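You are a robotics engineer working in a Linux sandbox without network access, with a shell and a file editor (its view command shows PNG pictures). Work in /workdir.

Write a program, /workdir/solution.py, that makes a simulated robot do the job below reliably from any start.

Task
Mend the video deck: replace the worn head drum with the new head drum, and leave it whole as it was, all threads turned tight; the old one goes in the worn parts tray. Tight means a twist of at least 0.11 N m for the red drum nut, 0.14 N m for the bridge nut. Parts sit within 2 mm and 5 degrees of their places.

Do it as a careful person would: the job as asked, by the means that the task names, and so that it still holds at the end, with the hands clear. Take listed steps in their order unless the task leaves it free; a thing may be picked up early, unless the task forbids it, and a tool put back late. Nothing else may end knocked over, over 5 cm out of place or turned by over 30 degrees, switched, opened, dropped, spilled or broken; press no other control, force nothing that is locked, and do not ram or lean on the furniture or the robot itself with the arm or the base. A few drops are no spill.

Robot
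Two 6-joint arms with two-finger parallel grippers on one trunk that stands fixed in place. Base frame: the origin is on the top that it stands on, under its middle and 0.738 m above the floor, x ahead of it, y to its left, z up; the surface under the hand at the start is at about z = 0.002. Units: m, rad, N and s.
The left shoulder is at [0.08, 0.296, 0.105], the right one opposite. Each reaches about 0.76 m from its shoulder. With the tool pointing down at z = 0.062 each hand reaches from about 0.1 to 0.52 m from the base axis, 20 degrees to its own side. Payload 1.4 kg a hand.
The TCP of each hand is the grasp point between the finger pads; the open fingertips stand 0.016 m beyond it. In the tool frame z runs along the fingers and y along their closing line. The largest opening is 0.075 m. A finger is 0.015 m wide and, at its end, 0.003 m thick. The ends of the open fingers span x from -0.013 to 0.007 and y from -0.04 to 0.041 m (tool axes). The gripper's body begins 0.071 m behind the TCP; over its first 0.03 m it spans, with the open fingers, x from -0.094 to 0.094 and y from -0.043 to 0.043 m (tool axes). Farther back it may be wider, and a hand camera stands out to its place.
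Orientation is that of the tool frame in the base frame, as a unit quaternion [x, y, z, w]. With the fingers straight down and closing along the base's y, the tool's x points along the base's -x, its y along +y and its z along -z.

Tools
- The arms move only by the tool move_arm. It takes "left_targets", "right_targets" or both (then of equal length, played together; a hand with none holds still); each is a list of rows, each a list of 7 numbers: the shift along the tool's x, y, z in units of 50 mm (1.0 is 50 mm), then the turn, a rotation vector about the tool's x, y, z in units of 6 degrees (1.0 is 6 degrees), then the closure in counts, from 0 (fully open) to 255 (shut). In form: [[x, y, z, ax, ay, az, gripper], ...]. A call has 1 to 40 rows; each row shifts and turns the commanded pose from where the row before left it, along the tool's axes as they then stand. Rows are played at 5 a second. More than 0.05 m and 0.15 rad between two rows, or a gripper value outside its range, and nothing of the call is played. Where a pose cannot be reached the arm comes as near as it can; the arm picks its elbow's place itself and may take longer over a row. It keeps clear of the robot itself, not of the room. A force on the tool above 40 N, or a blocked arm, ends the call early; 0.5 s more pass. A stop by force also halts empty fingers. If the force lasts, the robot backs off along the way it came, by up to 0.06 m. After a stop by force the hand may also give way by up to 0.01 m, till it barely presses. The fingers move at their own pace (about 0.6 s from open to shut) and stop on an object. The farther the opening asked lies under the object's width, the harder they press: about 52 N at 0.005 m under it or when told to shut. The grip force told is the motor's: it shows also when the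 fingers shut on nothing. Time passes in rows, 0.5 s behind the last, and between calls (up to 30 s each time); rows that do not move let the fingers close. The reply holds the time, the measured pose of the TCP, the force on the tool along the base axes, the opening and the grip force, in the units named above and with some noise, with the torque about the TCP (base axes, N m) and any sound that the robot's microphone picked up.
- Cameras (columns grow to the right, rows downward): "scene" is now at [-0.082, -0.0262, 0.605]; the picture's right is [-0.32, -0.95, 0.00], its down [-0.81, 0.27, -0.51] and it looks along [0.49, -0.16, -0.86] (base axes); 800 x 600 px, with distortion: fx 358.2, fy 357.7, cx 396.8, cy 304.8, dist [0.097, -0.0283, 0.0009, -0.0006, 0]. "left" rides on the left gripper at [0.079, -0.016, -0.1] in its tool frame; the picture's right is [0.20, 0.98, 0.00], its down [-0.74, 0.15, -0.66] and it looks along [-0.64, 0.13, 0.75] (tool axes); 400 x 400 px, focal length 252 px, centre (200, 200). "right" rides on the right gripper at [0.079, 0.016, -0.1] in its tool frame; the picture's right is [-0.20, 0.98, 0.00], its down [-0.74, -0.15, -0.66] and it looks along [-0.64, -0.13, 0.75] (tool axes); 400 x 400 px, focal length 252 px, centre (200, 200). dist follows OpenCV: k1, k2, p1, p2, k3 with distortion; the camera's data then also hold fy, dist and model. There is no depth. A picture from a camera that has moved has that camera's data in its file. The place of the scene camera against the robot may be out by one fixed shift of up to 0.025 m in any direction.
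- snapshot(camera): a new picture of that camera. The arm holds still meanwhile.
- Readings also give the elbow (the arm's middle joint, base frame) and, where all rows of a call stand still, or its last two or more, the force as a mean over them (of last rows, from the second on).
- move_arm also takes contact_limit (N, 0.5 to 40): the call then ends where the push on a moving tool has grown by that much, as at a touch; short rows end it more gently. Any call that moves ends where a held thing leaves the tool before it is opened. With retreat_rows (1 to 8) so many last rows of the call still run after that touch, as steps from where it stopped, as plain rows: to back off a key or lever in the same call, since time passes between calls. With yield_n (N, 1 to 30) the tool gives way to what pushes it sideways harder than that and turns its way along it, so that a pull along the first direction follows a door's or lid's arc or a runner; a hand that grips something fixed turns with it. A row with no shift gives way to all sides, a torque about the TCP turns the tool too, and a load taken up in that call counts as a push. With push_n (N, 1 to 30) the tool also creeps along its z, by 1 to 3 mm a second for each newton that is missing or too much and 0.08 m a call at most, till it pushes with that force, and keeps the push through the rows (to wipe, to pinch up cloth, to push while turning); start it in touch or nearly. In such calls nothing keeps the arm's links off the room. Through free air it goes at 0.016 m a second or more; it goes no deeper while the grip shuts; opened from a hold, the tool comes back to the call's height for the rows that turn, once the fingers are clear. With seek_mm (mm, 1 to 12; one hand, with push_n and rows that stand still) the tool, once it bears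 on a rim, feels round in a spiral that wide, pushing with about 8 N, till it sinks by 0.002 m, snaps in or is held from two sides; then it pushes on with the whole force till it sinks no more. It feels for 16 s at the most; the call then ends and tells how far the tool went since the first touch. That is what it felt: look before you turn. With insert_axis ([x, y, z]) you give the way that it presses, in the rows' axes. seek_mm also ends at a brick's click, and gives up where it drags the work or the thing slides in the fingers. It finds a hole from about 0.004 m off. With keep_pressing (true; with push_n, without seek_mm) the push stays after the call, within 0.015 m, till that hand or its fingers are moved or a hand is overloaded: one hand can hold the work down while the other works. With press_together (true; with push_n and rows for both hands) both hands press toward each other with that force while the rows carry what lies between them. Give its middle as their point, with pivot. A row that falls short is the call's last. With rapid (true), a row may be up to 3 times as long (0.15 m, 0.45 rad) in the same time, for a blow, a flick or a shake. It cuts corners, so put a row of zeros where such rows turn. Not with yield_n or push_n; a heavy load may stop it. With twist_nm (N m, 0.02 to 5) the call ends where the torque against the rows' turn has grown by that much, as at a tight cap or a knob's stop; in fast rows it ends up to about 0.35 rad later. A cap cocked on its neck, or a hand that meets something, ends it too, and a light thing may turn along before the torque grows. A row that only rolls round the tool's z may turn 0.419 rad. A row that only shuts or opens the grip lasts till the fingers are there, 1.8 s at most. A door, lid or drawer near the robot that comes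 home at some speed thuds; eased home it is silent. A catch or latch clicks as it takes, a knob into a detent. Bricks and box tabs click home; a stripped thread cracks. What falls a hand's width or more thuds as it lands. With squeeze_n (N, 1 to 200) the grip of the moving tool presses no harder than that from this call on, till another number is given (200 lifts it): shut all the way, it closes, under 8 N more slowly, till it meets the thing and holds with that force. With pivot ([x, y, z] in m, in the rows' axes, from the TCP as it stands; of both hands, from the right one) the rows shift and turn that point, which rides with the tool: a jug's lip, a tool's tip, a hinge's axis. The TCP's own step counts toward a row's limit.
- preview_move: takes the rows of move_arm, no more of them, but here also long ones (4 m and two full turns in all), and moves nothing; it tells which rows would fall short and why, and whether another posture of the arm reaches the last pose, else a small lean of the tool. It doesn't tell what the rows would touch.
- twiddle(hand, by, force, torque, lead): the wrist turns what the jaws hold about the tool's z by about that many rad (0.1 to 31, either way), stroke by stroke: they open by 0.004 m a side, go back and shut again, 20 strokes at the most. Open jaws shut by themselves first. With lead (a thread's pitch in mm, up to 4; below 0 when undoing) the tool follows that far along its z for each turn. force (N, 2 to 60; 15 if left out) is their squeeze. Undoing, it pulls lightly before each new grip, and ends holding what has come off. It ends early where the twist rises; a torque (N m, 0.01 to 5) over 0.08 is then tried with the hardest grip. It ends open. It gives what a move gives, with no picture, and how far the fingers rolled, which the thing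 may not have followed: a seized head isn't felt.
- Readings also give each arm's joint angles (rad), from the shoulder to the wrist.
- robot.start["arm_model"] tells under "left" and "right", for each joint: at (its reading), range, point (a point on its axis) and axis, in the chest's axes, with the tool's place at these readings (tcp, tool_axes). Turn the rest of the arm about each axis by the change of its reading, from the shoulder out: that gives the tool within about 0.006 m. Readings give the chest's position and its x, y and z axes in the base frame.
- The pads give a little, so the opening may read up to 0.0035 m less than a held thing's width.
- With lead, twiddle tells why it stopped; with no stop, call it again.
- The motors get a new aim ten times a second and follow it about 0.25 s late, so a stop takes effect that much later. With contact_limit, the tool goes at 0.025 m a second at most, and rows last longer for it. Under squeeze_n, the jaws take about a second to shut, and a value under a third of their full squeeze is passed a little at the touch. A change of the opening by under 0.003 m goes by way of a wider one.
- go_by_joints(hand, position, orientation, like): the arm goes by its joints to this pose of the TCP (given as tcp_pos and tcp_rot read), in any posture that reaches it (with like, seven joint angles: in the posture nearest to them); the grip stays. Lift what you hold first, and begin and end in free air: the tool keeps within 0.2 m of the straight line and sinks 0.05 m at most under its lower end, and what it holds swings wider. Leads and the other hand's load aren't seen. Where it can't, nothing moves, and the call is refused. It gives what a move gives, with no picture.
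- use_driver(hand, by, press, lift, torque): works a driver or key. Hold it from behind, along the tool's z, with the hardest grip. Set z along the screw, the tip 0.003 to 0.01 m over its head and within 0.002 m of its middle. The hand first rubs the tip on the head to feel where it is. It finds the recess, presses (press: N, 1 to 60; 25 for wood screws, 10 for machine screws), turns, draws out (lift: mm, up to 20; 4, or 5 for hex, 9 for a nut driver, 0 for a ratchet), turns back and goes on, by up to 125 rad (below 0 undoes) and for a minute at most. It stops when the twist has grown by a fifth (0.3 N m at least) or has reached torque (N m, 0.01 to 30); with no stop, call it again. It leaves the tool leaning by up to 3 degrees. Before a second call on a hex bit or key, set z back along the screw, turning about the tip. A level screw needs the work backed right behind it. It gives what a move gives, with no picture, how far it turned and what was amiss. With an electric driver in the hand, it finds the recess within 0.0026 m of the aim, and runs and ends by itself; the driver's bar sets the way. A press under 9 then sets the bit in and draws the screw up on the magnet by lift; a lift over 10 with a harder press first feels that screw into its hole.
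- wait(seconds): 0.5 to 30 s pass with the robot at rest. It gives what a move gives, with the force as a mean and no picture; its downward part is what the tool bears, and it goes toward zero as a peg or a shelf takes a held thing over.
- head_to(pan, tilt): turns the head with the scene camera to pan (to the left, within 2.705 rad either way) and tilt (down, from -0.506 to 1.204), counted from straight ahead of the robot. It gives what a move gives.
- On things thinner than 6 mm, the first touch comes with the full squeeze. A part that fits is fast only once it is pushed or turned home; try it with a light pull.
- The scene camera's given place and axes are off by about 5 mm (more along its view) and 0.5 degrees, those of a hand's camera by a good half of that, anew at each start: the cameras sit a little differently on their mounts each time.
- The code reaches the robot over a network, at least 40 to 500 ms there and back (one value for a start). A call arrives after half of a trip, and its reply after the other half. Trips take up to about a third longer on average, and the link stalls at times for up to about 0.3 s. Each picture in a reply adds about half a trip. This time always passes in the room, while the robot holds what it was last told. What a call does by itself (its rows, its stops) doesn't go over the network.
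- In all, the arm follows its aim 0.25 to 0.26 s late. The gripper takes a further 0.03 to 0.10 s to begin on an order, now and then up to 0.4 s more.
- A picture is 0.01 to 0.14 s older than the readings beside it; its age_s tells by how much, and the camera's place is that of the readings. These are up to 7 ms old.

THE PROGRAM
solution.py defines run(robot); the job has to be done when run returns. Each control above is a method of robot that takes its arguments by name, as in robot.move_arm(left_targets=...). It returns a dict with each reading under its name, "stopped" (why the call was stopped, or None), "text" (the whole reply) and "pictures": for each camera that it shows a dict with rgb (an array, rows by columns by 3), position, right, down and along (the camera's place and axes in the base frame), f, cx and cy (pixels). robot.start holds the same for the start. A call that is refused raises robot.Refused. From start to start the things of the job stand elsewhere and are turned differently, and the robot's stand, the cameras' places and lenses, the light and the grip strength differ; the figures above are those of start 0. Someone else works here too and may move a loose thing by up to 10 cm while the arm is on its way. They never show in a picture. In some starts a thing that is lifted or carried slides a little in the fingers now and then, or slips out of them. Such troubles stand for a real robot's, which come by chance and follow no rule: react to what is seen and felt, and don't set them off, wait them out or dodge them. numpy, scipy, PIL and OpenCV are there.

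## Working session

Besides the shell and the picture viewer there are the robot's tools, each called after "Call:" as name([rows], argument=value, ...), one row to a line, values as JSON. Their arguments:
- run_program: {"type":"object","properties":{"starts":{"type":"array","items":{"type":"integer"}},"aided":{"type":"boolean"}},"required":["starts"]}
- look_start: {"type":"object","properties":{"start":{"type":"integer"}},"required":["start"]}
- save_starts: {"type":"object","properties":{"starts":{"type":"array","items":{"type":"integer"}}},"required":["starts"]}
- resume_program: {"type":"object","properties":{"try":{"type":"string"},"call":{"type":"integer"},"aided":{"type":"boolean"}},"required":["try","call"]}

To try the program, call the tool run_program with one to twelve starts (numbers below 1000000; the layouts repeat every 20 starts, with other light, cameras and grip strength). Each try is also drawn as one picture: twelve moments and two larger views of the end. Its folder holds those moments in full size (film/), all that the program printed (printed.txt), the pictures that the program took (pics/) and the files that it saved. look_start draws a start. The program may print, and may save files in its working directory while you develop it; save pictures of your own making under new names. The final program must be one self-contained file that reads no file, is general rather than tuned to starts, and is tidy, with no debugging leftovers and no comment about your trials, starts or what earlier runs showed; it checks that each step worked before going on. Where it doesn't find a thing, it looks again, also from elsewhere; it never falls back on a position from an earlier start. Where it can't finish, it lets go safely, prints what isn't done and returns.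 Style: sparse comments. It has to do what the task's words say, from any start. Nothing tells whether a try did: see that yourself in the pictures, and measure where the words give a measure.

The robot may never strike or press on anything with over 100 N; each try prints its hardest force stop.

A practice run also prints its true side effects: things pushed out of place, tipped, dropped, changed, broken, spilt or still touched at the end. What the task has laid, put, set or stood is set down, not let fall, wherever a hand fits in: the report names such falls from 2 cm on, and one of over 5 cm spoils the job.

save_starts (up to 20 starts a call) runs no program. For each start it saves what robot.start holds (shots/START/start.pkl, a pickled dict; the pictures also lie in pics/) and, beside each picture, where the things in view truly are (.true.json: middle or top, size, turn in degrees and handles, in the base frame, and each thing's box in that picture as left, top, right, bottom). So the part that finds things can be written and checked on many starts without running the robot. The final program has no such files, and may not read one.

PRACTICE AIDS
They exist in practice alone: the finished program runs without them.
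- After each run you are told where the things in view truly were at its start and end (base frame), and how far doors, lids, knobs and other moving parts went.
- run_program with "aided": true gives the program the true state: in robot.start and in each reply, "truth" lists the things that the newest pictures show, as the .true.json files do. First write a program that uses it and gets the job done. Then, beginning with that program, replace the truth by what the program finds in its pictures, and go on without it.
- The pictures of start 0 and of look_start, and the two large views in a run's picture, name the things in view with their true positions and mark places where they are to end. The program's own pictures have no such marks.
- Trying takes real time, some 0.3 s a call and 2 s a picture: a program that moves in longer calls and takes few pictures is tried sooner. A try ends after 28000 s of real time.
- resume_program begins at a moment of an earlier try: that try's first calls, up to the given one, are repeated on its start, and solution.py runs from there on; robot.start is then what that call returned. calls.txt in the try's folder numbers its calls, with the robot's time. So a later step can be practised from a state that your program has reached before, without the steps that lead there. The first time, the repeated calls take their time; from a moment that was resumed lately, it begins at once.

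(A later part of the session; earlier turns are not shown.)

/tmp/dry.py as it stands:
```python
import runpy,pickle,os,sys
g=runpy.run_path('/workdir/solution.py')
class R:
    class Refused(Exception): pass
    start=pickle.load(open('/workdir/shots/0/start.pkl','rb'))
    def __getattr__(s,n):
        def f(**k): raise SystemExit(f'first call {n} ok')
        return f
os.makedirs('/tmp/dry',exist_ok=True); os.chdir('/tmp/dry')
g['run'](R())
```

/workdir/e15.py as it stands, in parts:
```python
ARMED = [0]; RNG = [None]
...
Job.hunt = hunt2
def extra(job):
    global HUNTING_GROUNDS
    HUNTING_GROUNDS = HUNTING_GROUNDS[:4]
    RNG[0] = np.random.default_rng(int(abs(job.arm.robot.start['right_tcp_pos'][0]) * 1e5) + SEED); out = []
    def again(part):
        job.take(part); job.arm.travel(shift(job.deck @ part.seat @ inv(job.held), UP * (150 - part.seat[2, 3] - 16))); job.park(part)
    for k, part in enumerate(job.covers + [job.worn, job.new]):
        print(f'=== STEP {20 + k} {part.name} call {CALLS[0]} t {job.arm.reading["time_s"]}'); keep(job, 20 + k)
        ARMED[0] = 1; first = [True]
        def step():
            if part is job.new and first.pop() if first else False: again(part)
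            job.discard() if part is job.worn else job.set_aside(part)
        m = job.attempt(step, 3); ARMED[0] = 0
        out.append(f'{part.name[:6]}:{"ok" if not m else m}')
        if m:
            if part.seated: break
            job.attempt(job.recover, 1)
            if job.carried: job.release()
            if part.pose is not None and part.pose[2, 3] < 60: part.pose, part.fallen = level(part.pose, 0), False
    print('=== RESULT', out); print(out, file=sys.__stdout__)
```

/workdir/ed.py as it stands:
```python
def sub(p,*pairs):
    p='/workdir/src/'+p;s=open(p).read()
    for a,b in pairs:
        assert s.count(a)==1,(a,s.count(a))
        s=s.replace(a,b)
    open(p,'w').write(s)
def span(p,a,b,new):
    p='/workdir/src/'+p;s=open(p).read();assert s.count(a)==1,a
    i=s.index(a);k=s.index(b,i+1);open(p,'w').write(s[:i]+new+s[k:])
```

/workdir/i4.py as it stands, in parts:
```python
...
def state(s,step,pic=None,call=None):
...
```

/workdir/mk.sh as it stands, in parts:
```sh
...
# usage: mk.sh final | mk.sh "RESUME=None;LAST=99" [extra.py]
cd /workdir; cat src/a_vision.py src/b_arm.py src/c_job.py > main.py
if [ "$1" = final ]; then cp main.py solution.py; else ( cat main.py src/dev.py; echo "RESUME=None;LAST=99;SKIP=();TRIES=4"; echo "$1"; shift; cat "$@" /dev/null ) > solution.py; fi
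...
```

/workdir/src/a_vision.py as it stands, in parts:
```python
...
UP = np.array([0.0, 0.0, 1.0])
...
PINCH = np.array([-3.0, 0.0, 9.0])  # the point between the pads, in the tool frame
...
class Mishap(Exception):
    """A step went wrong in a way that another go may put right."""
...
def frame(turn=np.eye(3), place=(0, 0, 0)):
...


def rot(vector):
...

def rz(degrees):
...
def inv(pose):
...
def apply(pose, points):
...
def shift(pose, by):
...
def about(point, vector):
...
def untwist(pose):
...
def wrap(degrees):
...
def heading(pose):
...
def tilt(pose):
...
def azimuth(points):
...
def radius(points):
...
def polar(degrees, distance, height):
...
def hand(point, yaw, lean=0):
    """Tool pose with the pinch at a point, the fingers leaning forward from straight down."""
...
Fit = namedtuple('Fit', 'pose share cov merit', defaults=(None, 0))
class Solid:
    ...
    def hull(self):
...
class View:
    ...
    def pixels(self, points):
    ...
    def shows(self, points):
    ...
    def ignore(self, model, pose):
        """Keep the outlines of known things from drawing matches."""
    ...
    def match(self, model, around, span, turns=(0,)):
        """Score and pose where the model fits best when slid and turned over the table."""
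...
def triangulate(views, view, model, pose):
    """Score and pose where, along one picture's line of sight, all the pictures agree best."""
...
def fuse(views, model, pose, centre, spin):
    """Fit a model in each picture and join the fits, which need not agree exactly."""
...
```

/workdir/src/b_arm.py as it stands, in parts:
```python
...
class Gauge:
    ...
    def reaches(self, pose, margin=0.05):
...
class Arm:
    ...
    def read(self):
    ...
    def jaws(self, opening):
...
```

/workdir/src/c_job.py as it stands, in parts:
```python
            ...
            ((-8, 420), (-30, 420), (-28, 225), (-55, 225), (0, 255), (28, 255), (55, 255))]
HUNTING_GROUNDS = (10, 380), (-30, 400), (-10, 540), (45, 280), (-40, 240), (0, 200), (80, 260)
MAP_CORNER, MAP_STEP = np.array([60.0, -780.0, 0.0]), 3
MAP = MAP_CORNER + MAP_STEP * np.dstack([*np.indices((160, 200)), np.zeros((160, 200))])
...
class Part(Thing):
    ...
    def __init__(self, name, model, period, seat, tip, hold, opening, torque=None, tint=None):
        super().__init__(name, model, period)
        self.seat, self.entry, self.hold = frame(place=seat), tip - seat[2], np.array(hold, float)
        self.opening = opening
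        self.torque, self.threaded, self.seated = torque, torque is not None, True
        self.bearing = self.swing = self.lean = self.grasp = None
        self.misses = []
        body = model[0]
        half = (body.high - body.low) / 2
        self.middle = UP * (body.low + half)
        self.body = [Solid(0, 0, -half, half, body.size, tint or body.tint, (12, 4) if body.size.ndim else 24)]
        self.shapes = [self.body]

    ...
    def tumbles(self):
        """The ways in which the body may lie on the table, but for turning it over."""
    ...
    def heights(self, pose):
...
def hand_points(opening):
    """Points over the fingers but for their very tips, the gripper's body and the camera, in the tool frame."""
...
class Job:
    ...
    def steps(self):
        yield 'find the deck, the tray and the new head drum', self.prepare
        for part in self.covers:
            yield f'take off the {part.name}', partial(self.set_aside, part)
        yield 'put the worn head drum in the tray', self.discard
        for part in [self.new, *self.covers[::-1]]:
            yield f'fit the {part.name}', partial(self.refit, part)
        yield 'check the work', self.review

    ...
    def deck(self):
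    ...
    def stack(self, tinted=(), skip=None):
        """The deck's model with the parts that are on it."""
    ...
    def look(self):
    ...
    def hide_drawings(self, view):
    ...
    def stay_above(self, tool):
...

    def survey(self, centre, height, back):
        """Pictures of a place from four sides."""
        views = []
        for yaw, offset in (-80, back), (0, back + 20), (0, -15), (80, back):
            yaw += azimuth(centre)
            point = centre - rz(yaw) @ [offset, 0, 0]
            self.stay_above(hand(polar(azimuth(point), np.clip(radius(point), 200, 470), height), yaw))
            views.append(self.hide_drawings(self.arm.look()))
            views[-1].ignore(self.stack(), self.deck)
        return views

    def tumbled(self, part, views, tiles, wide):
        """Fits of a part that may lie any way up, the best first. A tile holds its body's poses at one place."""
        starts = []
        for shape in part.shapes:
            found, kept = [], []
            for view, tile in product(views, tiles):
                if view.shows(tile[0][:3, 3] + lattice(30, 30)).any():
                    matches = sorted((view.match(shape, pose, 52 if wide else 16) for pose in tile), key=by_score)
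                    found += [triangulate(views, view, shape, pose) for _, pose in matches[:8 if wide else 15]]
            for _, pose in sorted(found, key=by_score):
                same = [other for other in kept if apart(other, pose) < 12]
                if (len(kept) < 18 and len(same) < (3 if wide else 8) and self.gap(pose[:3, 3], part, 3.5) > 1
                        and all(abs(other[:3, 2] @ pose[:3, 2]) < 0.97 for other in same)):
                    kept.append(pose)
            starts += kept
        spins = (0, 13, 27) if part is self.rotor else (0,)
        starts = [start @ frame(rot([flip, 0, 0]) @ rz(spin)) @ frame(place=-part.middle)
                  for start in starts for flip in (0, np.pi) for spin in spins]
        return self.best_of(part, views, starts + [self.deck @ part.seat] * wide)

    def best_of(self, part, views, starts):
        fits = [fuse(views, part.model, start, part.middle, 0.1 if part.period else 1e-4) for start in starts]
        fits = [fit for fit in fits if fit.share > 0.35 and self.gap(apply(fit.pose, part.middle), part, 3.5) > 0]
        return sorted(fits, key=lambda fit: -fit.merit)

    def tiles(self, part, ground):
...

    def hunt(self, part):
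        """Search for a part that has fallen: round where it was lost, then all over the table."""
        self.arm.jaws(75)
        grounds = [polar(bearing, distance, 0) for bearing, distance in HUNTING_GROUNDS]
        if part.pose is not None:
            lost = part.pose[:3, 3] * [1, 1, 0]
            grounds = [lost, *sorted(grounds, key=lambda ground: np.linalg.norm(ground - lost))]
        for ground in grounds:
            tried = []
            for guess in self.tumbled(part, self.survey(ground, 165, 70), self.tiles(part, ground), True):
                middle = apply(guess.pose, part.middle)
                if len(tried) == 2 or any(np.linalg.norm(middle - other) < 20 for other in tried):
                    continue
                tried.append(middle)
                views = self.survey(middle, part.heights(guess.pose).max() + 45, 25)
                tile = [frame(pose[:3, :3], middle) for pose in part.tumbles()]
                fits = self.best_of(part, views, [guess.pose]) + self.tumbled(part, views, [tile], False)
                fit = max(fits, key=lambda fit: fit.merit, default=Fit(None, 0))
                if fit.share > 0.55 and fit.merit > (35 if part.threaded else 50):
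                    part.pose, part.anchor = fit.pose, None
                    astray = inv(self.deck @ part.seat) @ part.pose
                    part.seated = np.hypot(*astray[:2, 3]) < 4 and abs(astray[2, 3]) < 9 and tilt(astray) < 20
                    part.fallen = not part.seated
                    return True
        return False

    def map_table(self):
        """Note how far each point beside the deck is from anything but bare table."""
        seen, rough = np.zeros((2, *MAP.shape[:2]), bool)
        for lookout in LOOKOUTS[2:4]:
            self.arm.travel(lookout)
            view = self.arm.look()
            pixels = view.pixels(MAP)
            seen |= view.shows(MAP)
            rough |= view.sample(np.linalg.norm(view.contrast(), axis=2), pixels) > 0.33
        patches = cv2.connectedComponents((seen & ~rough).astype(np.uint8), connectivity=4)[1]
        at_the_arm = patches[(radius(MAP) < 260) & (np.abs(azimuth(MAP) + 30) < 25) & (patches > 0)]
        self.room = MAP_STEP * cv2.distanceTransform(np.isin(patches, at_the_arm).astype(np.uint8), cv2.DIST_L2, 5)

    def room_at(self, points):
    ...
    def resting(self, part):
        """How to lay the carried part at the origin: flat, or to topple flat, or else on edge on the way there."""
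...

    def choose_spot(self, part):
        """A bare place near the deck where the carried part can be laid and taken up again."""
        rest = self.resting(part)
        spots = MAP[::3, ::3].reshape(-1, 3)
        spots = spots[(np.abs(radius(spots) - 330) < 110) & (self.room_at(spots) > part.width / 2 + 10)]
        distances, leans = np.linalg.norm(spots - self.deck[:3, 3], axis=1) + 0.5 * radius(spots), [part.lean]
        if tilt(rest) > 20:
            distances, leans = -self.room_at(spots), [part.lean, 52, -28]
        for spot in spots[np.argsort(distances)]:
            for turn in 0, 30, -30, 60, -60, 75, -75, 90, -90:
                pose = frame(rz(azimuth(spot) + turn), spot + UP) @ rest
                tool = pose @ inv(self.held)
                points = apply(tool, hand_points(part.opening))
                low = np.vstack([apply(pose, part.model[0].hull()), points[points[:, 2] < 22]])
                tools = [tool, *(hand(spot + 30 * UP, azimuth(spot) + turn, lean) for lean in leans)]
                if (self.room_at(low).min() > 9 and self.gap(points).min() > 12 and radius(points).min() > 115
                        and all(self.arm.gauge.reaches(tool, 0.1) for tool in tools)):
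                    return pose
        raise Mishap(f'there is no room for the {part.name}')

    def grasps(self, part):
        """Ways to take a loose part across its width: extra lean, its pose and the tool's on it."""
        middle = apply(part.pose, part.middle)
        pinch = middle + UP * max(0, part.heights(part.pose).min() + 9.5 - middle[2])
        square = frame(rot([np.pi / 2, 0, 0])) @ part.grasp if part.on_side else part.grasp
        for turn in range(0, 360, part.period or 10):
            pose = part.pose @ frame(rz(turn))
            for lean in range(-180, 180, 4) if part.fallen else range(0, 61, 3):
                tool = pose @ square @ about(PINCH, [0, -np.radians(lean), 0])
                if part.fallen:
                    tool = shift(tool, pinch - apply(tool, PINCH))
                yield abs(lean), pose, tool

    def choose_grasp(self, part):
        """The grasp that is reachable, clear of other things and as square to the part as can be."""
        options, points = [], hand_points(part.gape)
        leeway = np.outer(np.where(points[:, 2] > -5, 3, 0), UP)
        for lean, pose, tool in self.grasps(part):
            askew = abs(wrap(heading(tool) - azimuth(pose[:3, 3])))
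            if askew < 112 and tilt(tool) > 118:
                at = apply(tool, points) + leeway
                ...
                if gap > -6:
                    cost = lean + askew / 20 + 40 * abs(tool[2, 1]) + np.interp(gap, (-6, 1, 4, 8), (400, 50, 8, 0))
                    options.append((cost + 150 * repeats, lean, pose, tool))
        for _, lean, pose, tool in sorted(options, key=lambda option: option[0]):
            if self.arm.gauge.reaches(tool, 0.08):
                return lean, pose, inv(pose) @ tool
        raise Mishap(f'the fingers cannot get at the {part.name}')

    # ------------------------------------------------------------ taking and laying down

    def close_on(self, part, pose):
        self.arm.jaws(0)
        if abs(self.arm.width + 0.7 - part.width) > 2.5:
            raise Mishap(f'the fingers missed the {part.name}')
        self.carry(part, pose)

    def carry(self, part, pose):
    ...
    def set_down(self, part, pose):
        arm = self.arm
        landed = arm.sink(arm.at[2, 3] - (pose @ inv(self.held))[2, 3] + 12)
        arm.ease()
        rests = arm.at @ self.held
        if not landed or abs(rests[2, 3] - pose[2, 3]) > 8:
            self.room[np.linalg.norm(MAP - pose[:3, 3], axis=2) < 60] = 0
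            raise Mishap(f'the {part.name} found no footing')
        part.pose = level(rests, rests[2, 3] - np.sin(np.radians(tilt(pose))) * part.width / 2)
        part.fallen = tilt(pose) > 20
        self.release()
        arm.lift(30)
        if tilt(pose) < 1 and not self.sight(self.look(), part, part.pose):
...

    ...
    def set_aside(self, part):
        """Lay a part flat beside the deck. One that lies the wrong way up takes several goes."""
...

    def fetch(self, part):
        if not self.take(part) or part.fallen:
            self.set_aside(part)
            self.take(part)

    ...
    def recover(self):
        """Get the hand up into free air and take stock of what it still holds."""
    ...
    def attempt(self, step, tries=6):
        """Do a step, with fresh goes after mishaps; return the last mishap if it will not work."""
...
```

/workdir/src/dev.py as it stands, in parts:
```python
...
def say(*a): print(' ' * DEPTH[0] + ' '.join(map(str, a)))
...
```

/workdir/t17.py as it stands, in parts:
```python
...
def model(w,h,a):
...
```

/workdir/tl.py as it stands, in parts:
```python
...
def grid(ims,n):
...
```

```bash
cd /workdir; cp -r src src_028; python3 - <<'E'
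from ed import *
sub('c_job.py',
("""            yield f'take off the {part.name}', partial(self.set_aside, part)
        yield 'put the worn head drum in the tray', self.discard
""","""            yield f'take off the {part.name}', partial(self.take_off, part)
        yield 'put the worn head drum in the tray', self.discard
        yield 'gather what has fallen', self.gather
"""),
("        self.misses = []\n","        self.misses, self.vain_hunts = [], 0\n"),
("fit.share > 0.35 and self.gap(apply","fit.share > 0.25 and self.gap(apply"),
("    def fetch(self, part):",'''    def take_off(self, part):
        """A part that falls where it cannot be got at is left until the deck is emptier."""
        mishap = self.attempt(partial(self.set_aside, part), tries=3)
        if mishap:
            if self.carried or not part.fallen:
                raise mishap
            self.recover()

    def gather(self):
        for part in self.covers:
            if part.fallen:
                self.set_aside(part)

    def fetch(self, part):'''),
("""        if not landed or abs(rests[2, 3] - pose[2, 3]) > 8:""","""        if not landed or abs(rests[2, 3] - pose[2, 3]) > (15 if part.fallen else 8):"""),
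("(pose @ inv(self.held))[2, 3] + 12)","(pose @ inv(self.held))[2, 3] + (20 if part.fallen else 12))"),
)
span('c_job.py',"    def survey(self","    def tumbled(",'''    def survey(self, centre, height, back, turn=0):
        """Pictures of a place from four sides."""
        views = []
        for yaw, offset in (-80, back), (turn, back + 20), (-turn, -15), (80, back):
            yaw += azimuth(centre)
            point = centre - rz(yaw) @ [offset, 0, 0]
            self.stay_above(hand(polar(azimuth(point), np.clip(radius(point), 200, 470), height), yaw))
            views.append(self.hide_drawings(self.arm.look()))
            views[-1].ignore(self.stack(), self.deck)
        return views

''')
span('c_job.py',"    def hunt(self","    def map_table(",'''    def finds(self, part):
        """Close looks at whatever resembles a fallen part: round where it was lost, then all over the table."""
        grounds = [polar(bearing, distance, 0) for bearing, distance in HUNTING_GROUNDS]
        if part.pose is not None:
            lost = part.pose[:3, 3] * [1, 1, 0]
            grounds = [lost, *sorted(grounds, key=lambda ground: np.linalg.norm(ground - lost))]
        turn = SURVEY_TURNS[part.vain_hunts]
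        for ground in grounds:
            tried = []
            for guess in self.tumbled(part, self.survey(ground, 165, 70, turn), self.tiles(part, ground), True):
                middle = apply(guess.pose, part.middle)
                if len(tried) < 2 and all(np.linalg.norm(middle - other) > 20 for other in tried):
                    tried.append(middle)
                    views = self.survey(middle, part.heights(guess.pose).max() + 45, 25, turn)
                    tile = [frame(pose[:3, :3], middle) for pose in part.tumbles()]
                    fits = self.best_of(part, views, [guess.pose]) + self.tumbled(part, views, [tile], False)
                    yield max(fits, key=lambda fit: fit.merit, default=Fit(None, 0))

    def hunt(self, part):
        """Search for a part that may lie any way up. A doubtful find counts only if there is no better one."""
        if part.vain_hunts == len(SURVEY_TURNS):
            return False
        self.arm.jaws(75)
        best = Fit(None, 0, merit=40)
        for fit in self.finds(part):
            if fit.share > 0.65 and fit.merit > 45:
                best = fit
                break
            if fit.share > 0.55 and fit.merit > best.merit:
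                best = fit
        else:
            part.vain_hunts += 1
        if best.share:
            part.pose, part.anchor = best.pose, None
            astray = inv(self.deck @ part.seat) @ part.pose
            part.seated = np.hypot(*astray[:2, 3]) < 4 and abs(astray[2, 3]) < 9 and tilt(astray) < 20
            part.fallen = not part.seated
        return best.share > 0

''')
span('c_job.py',"    def choose_spot(","    # ------------------------------------------------------------ taking",'''    def choose_spot(self, part):
        """A bare place near the deck where the carried part can be laid and taken up again."""
        rest = self.resting(part)
        for band, room, leans in (110, 9, [52, -28]), (170, 4, [45]):
            spots = MAP[::3, ::3].reshape(-1, 3)
            spots = spots[(np.abs(radius(spots) - 330) < band) & (self.room_at(spots) > part.width / 2 + room)]
            if tilt(rest) > 20:
                costs, leans = -self.room_at(spots), [part.lean, *leans]
            else:
                costs, leans = np.linalg.norm(spots - self.deck[:3, 3], axis=1) + 0.5 * radius(spots), [part.lean]
            for spot, turn in product(spots[np.argsort(costs)], (0, 30, -30, 60, -60, 75, -75, 90, -90)):
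                pose = frame(rz(azimuth(spot) + turn), spot + UP) @ rest
                tool = pose @ inv(self.held)
                points = apply(tool, hand_points(part.opening))
                low = np.vstack([apply(pose, part.model[0].hull()), points[points[:, 2] < 22]])
                tools = [tool, *(hand(spot + 30 * UP, azimuth(spot) + turn, lean) for lean in leans)]
                if (self.room_at(low).min() > room and self.gap(points).min() > room + 3 and radius(points).min() > 115
                        and all(self.arm.gauge.reaches(tool, 0.1) for tool in tools)):
                    return pose
        raise Mishap(f'there is no room for the {part.name}')

    def grasps(self, part):
        """Ways to take a loose part across its width: how awkward each is, the part's pose and the tool's."""
        square = frame(rot([np.pi / 2, 0, 0])) @ part.grasp if part.on_side else part.grasp
        offsets = (0, -25, 25, -50, 50, -70, 70) if part.fallen and part is self.bridge else (0,)
        for turn, offset in product(range(0, 360, part.period or 10), offsets):
            pose = part.pose @ frame(rz(turn))
            middle = apply(pose, part.middle + [offset, 0, 0])
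            pinch = middle + UP * max(0, part.heights(pose).min() + 9.5 - middle[2])
            for lean in range(-180, 180, 4) if part.fallen else range(0, 61, 3):
                tool = pose @ square @ about(PINCH, [0, -np.radians(lean), 0])
                if part.fallen:
                    tool = shift(tool, pinch - apply(tool, PINCH))
                yield abs(lean) + abs(offset) / 2, pose, tool

    def choose_grasp(self, part):
        """The grasp that is reachable, clear of other things and as square to the part as can be."""
        options, points = [], hand_points(part.gape)
        leeway = np.outer(np.where(points[:, 2] > -5, 3, 0), UP)
        least = 0.5 if part.fallen and self.worn.seated else -4
        for lean, pose, tool in self.grasps(part):
            askew = abs(wrap(heading(tool) - azimuth(pose[:3, 3])))
            if askew < 112 and tilt(tool) > 118:
                at = apply(tool, points) + leeway
                gap, floor = min(self.gap(at, part).min(), radius(at).min() - 100), at[:, 2].min()
                repeats = sum(np.linalg.norm(untwist(inv(miss) @ tool) / np.repeat([25, 0.45], 3)) < 1
                              for miss in part.misses)
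                if gap > least and floor > -6:
                    risk = np.interp(gap, (-4, 1, 3, 5, 9), (500, 200, 60, 15, 0))
                    risk += np.interp(floor, (-6, 1, 4, 8), (400, 50, 8, 0)) + 150 * repeats
                    options.append((lean + askew / 20 + 40 * abs(tool[2, 1]) + risk, lean, pose, tool))
        for _, lean, pose, tool in sorted(options, key=lambda option: option[0]):
            if self.arm.gauge.reaches(tool, 0.08):
                return lean, pose, inv(pose) @ tool
        raise Mishap(f'the fingers cannot get at the {part.name}')

''')
sub('c_job.py',("MAP_CORNER, MAP_STEP =","SURVEY_TURNS = 0, 35, -35\nMAP_CORNER, MAP_STEP ="))
E
./mk.sh "TRIES=3"; cat > i6.py <<'E'
from i4 import *
import sys
def plan(j,part):
    try: lean,pose,grasp=j.choose_grasp(part)
    except Mishap: return 'BLOCKED'
    G=pose@grasp;P=hand_points(part.gape);at=apply(G,P)+np.outer(np.where(P[:,2]>-5,3,0),UP);g=j.gap(at,part)
    return f'cost{lean:.0f} tool{180-tilt(G):.0f} gap{g.min():.1f}'
for s,step,k,pic in (66,22,2,120),(71,22,2,68),(74,22,2,101),(73,23,3,79),(77,23,3,164),(78,23,3,99),(78,23,3,111),(66,24,4,151),(78,20,0,26):
    j,L=state(s,step,pic=pic);part=j.parts[k];j.carried=None;t0=time.time()
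    a=plan(j,part)
    for p in j.parts: p.seated=False
    for p in j.parts:
        if p is not part and p.pose is not None and abs(p.pose[2,3])>30: p.pose=None
    print(s,part.name,part.fallen,a,'| emptied:',plan(j,part),f'{time.time()-t0:.0f}s',flush=True)
for s,step,call in (73,26,724),(75,26,773),(78,26,689):
    j,L=state(s,step,call=call);t0=time.time()
    try: print(s,j.choose_spot(j.carried)[:3,3],round(time.time()-t0))
    except Mishap: print(s,'none',round(time.time()-t0))
E
export OMP_NUM_THREADS=1; python3 i6.py & cat > i7.py <<'E'
from i4 import *
for s,step,k,pic,true in (82,21,1,35,(411,-277,35)),(76,25,5,217,None),(73,23,3,80,(380,-295,38)),(77,23,3,84,(452,-240,38)),(66,24,4,152,(424,-278,31)),(71,24,4,90,(453,-194,47)):
    j,L=state(s,step,pic=pic);part=j.parts[k];j.carried=None;t0=time.time();views=[]
    for e in L[pic:pic+4]:
        v=j.hide_drawings(lv(j,e));v.ignore(j.stack(),j.deck);views.append(v)
    g=part.pose[:3,3]*[1,1,0];fits=j.tumbled(part,views,j.tiles(part,g),True);out=[]
    for f in fits:
        m=apply(f.pose,part.middle)
        if all(np.linalg.norm(m-o[0])>20 for o in out): out.append((m,f))
    print(s,part.name,'lost',g[:2].round(),'true',true,*[f'{m.round()} {f.share:.2f}/{f.merit:.0f}' for m,f in out[:4]],f'{time.time()-t0:.0f}s',flush=True)
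E
python3 i7.py; wait
```

```text
66 bridge False BLOCKED | emptied: BLOCKED 0s
71 bridge False BLOCKED | emptied: BLOCKED 0s
74 bridge True cost35 tool2 gap13.8 | emptied: cost35 tool2 gap13.8 1s
73 drum nut True BLOCKED | emptied: cost48 tool43 gap1.8 2s
82 second bridge nut lost [ 398. -357.] true (411, -277, 35) [ 543. -385.    5.] 0.38/0 [ 537. -469.    8.] 0.26/0 [ 361. -466.    6.] 0.33/0 [ 573. -426.   15.] 0.28/0 7s
77 drum nut True BLOCKED | emptied: cost68 tool25 gap1.3 4s
78 drum nut True cost160 tool25 gap0.9 | emptied: cost160 tool25 gap0.9 3s
78 drum nut True BLOCKED | emptied: cost140 tool41 gap-0.4 4s
66 rotor True BLOCKED | emptied: cost136 tool42 gap0.4 1s
78 first bridge nut True BLOCKED | emptied: cost36 tool56 gap2.6 2s
76 worn head drum lost [267. -86.] true None [149.  14.   8.] 0.41/27 [ 204. -101.   33.] 0.29/3 [164.  -6.  26.] 0.33/1 19s
73 [ 294. -636.    1.] 1
75 none 5
78 [ 398.48 -568.55   32.1 ] 4
73 drum nut lost [ 425. -279.] true (380, -295, 38) [ 693. -353.   16.] 0.54/25 [ 719. -348.    6.] 0.36/18 [ 522. -337.   11.] 0.39/5 [ 475. -381.   10.] 0.28/0 7s
77 drum nut lost [ 437. -270.] true (452, -240, 38) [ 744. -328.    3.] 0.47/20 [ 720. -345.    6.] 0.34/14 [ 361. -378.   17.] 0.45/8 [ 525. -381.    8.] 0.37/6 8s
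66 rotor lost [ 416. -273.] true (424, -278, 31) [ 415. -406.   20.] 0.52/30 [ 528. -502.   14.] 0.29/26 [ 502. -573.    5.] 0.35/18 [ 583. -316.    5.] 0.39/18 29s
71 rotor lost [ 451. -258.] true (453, -194, 47) [ 567. -465.   13.] 0.36/37 [ 606. -243.   91.] 0.48/34 [ 557. -245.  117.] 0.50/34 [ 552. -313.   41.] 0.39/26 29s
```

```bash
cd /workdir; cat > i8.py <<'E'
from i4 import *
ims=[]
for s,step,k,pic,true,off in (82,21,1,35,(411,-277,35),(-12.7,-9)),(73,23,3,80,(380,-295,38),(0,0)),(77,23,3,84,(452,-240,38),(4,5)):
    j,L=state(s,step,pic=pic);part=j.parts[k];j.carried=None;views=[];P=np.array(true)+[*off,0]
    for e in L[pic:pic+4]:
        v=j.hide_drawings(lv(j,e));v.ignore(j.stack(),j.deck);views.append(v)
        im=np.ascontiguousarray(v.image[:310,:,::-1]).astype(np.uint8);cv2.circle(im,tuple(v.pixels(P).astype(int).tolist()),22,(255,0,255),1);ims.append(im)
    print(s,'deck',apply(inv(j.deck),P).round(),'gap',j.gap(P,part,3.5).round(1))
    for v in views:
        ms=sorted((v.match(part.body,shift(frame(p[:3,:3]),P),8) for p in part.tumbles()),key=by_score);sc,po=ms[0]
        t=triangulate(views,v,part.body,po);f=fuse(views,part.model,po@frame(place=-part.middle),part.middle,1e-4)
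        print(f'  shows {v.shows(P)} match {sc:.2f} tri {t[0]:.2f} at {t[1][:3,3].round()} fuse {f.share:.2f}/{f.merit:.0f}')
cv2.imwrite('v/a.png',grid(ims,4))
E
export OMP_NUM_THREADS=1; python3 i8.py
```

```text
82 deck [32. -2. 34.] gap 7.9
  shows True match 0.25 tri 0.13 at [ 396. -286.   52.] fuse 0.68/28
  shows False match 0.34 tri 0.14 at [ 395. -293.   39.] fuse 0.42/8
  shows True match 0.58 tri 0.21 at [ 397. -288.   44.] fuse 0.57/18
  shows True match 0.31 tri 0.22 at [ 398. -289.   44.] fuse 0.34/0
73 deck [37.  4. 37.] gap 9.8
  shows True match 0.32 tri 0.25 at [ 380. -296.   36.] fuse 0.52/21
  shows True match 0.54 tri 0.26 at [ 377. -299.   39.] fuse 0.31/0
  shows False match 0.25 tri 0.16 at [ 379. -291.   42.] fuse 0.50/13
  shows True match 0.57 tri 0.27 at [ 376. -295.   42.] fuse 0.45/9
77 deck [45. 25. 37.] gap 11.0
  shows True match 0.50 tri 0.25 at [ 456. -238.   36.] fuse 0.40/14
  shows True match 0.54 tri 0.28 at [ 462. -240.   39.] fuse 0.18/0
  shows True match 0.62 tri 0.29 at [ 455. -235.   36.] fuse 0.45/10
  shows True match 0.37 tri 0.24 at [ 462. -240.   44.] fuse 0.37/2
```

View /workdir/v/a.png

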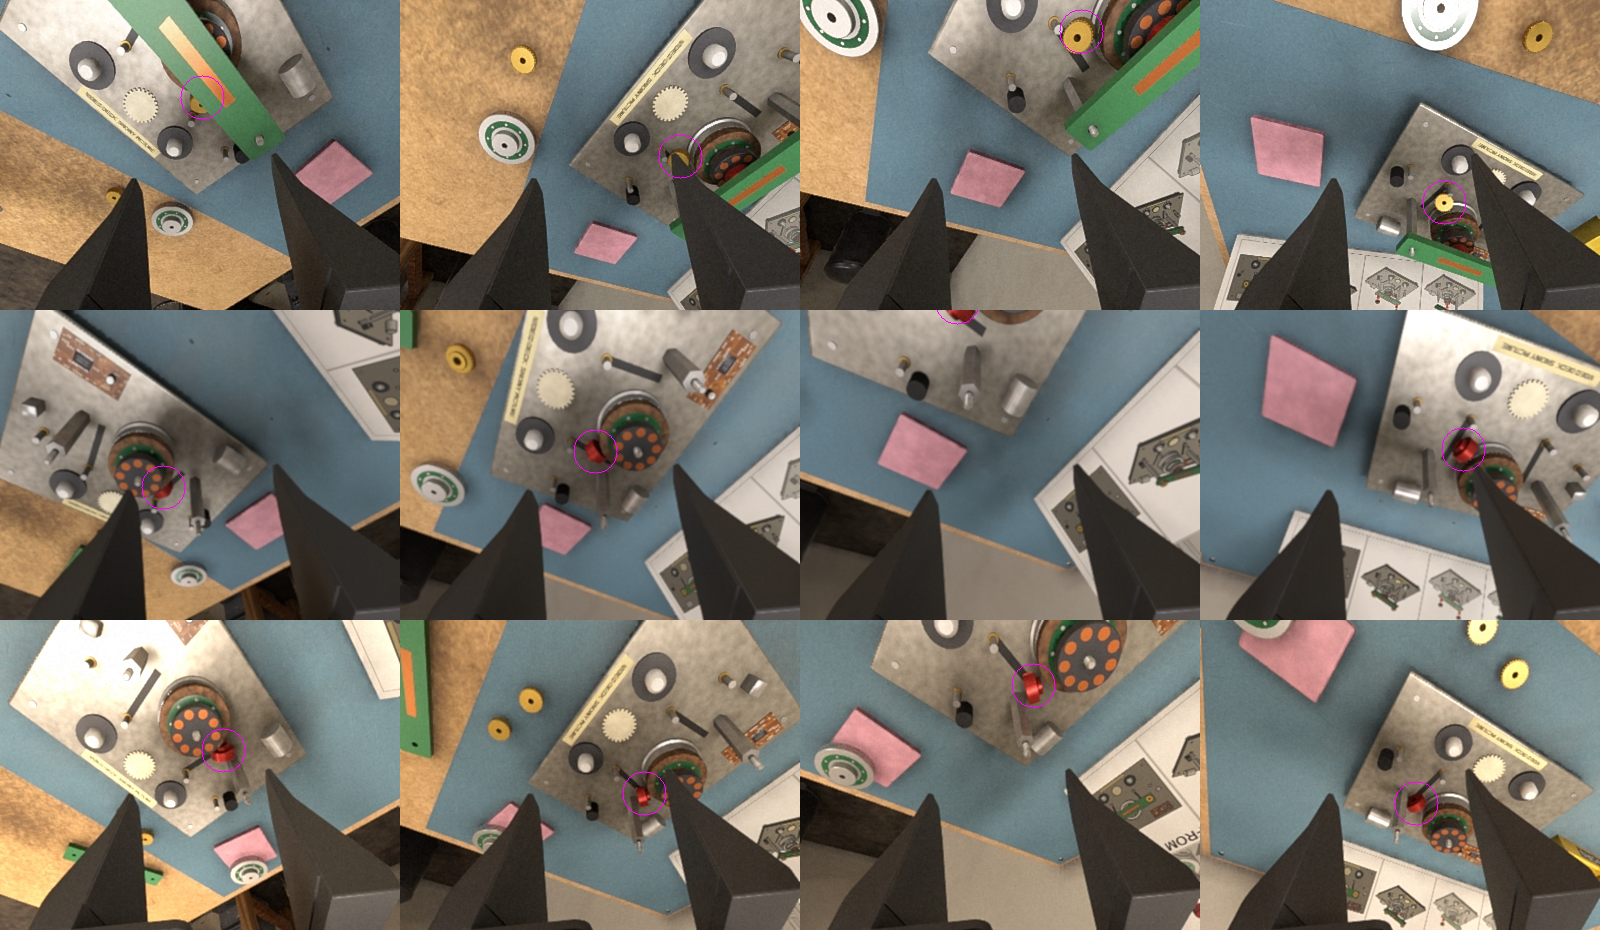

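```bash
cd /workdir; python3 - <<'E'
from ed import *
sub('c_job.py',("""        grounds = [polar(bearing, distance, 0) for bearing, distance in HUNTING_GROUNDS]
        if part.pose is not None:""","""        grounds = [polar(bearing, distance, 0) for bearing, distance in HUNTING_GROUNDS]
        grounds += [apply(self.deck, [side, 0, 0]) for side in (-60, 60)]
        if part.pose is not None:"""),
("HUNTING_GROUNDS = (10, 380), (-30, 400)","HUNTING_GROUNDS = (-30, 400)"))
s=open('e15.py').read()
s=s[:s.index('def extra(job)')]+'''
_keep = keep; DROPS = []
def keep(job, k):
    _keep(job, k)
    if RNG[0] is None:
        RNG[0] = r = np.random.default_rng(int(abs(job.arm.robot.start['right_tcp_pos'][0]) * 1e5) + SEED)
        DROPS.extend([int(r.choice([1, 2, 4])), int(r.choice([3, 4, 5, 5, 6])), int(r.choice([8, 9, 10, 11, 12, 13]))]); say('DROPS', DROPS)
    ARMED[0] = int(k in DROPS)
SURVEY_TURNS = SURVEY_TURNS[:2]
'''
open('e17.py','w').write(s)
E
grep -n "HUNTING_GROUNDS =" src/c_job.py; ./mk.sh "TRIES=5;SEED=0" e17.py; python3 /tmp/dry.py; tail -3 /tmp/dry/out.txt
```

```text
9:HUNTING_GROUNDS = (-30, 400), (-10, 540), (45, 280), (-40, 240), (0, 200), (80, 260)
mishaps: []
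=== STEP 0 find the deck, the tray and the new head drum call 0 t 0.0 real 0
DROPS [2, 6, 9]
c1 t0.0 n16 deck[ 397.8 -297.2  113.2] h-0.0 l1.4 lag[0. 0. 0.][0. 0. 0.] F[-0.3, -1.0, -0.7] Mz-0.01 w75.0
first call move_arm ok
```

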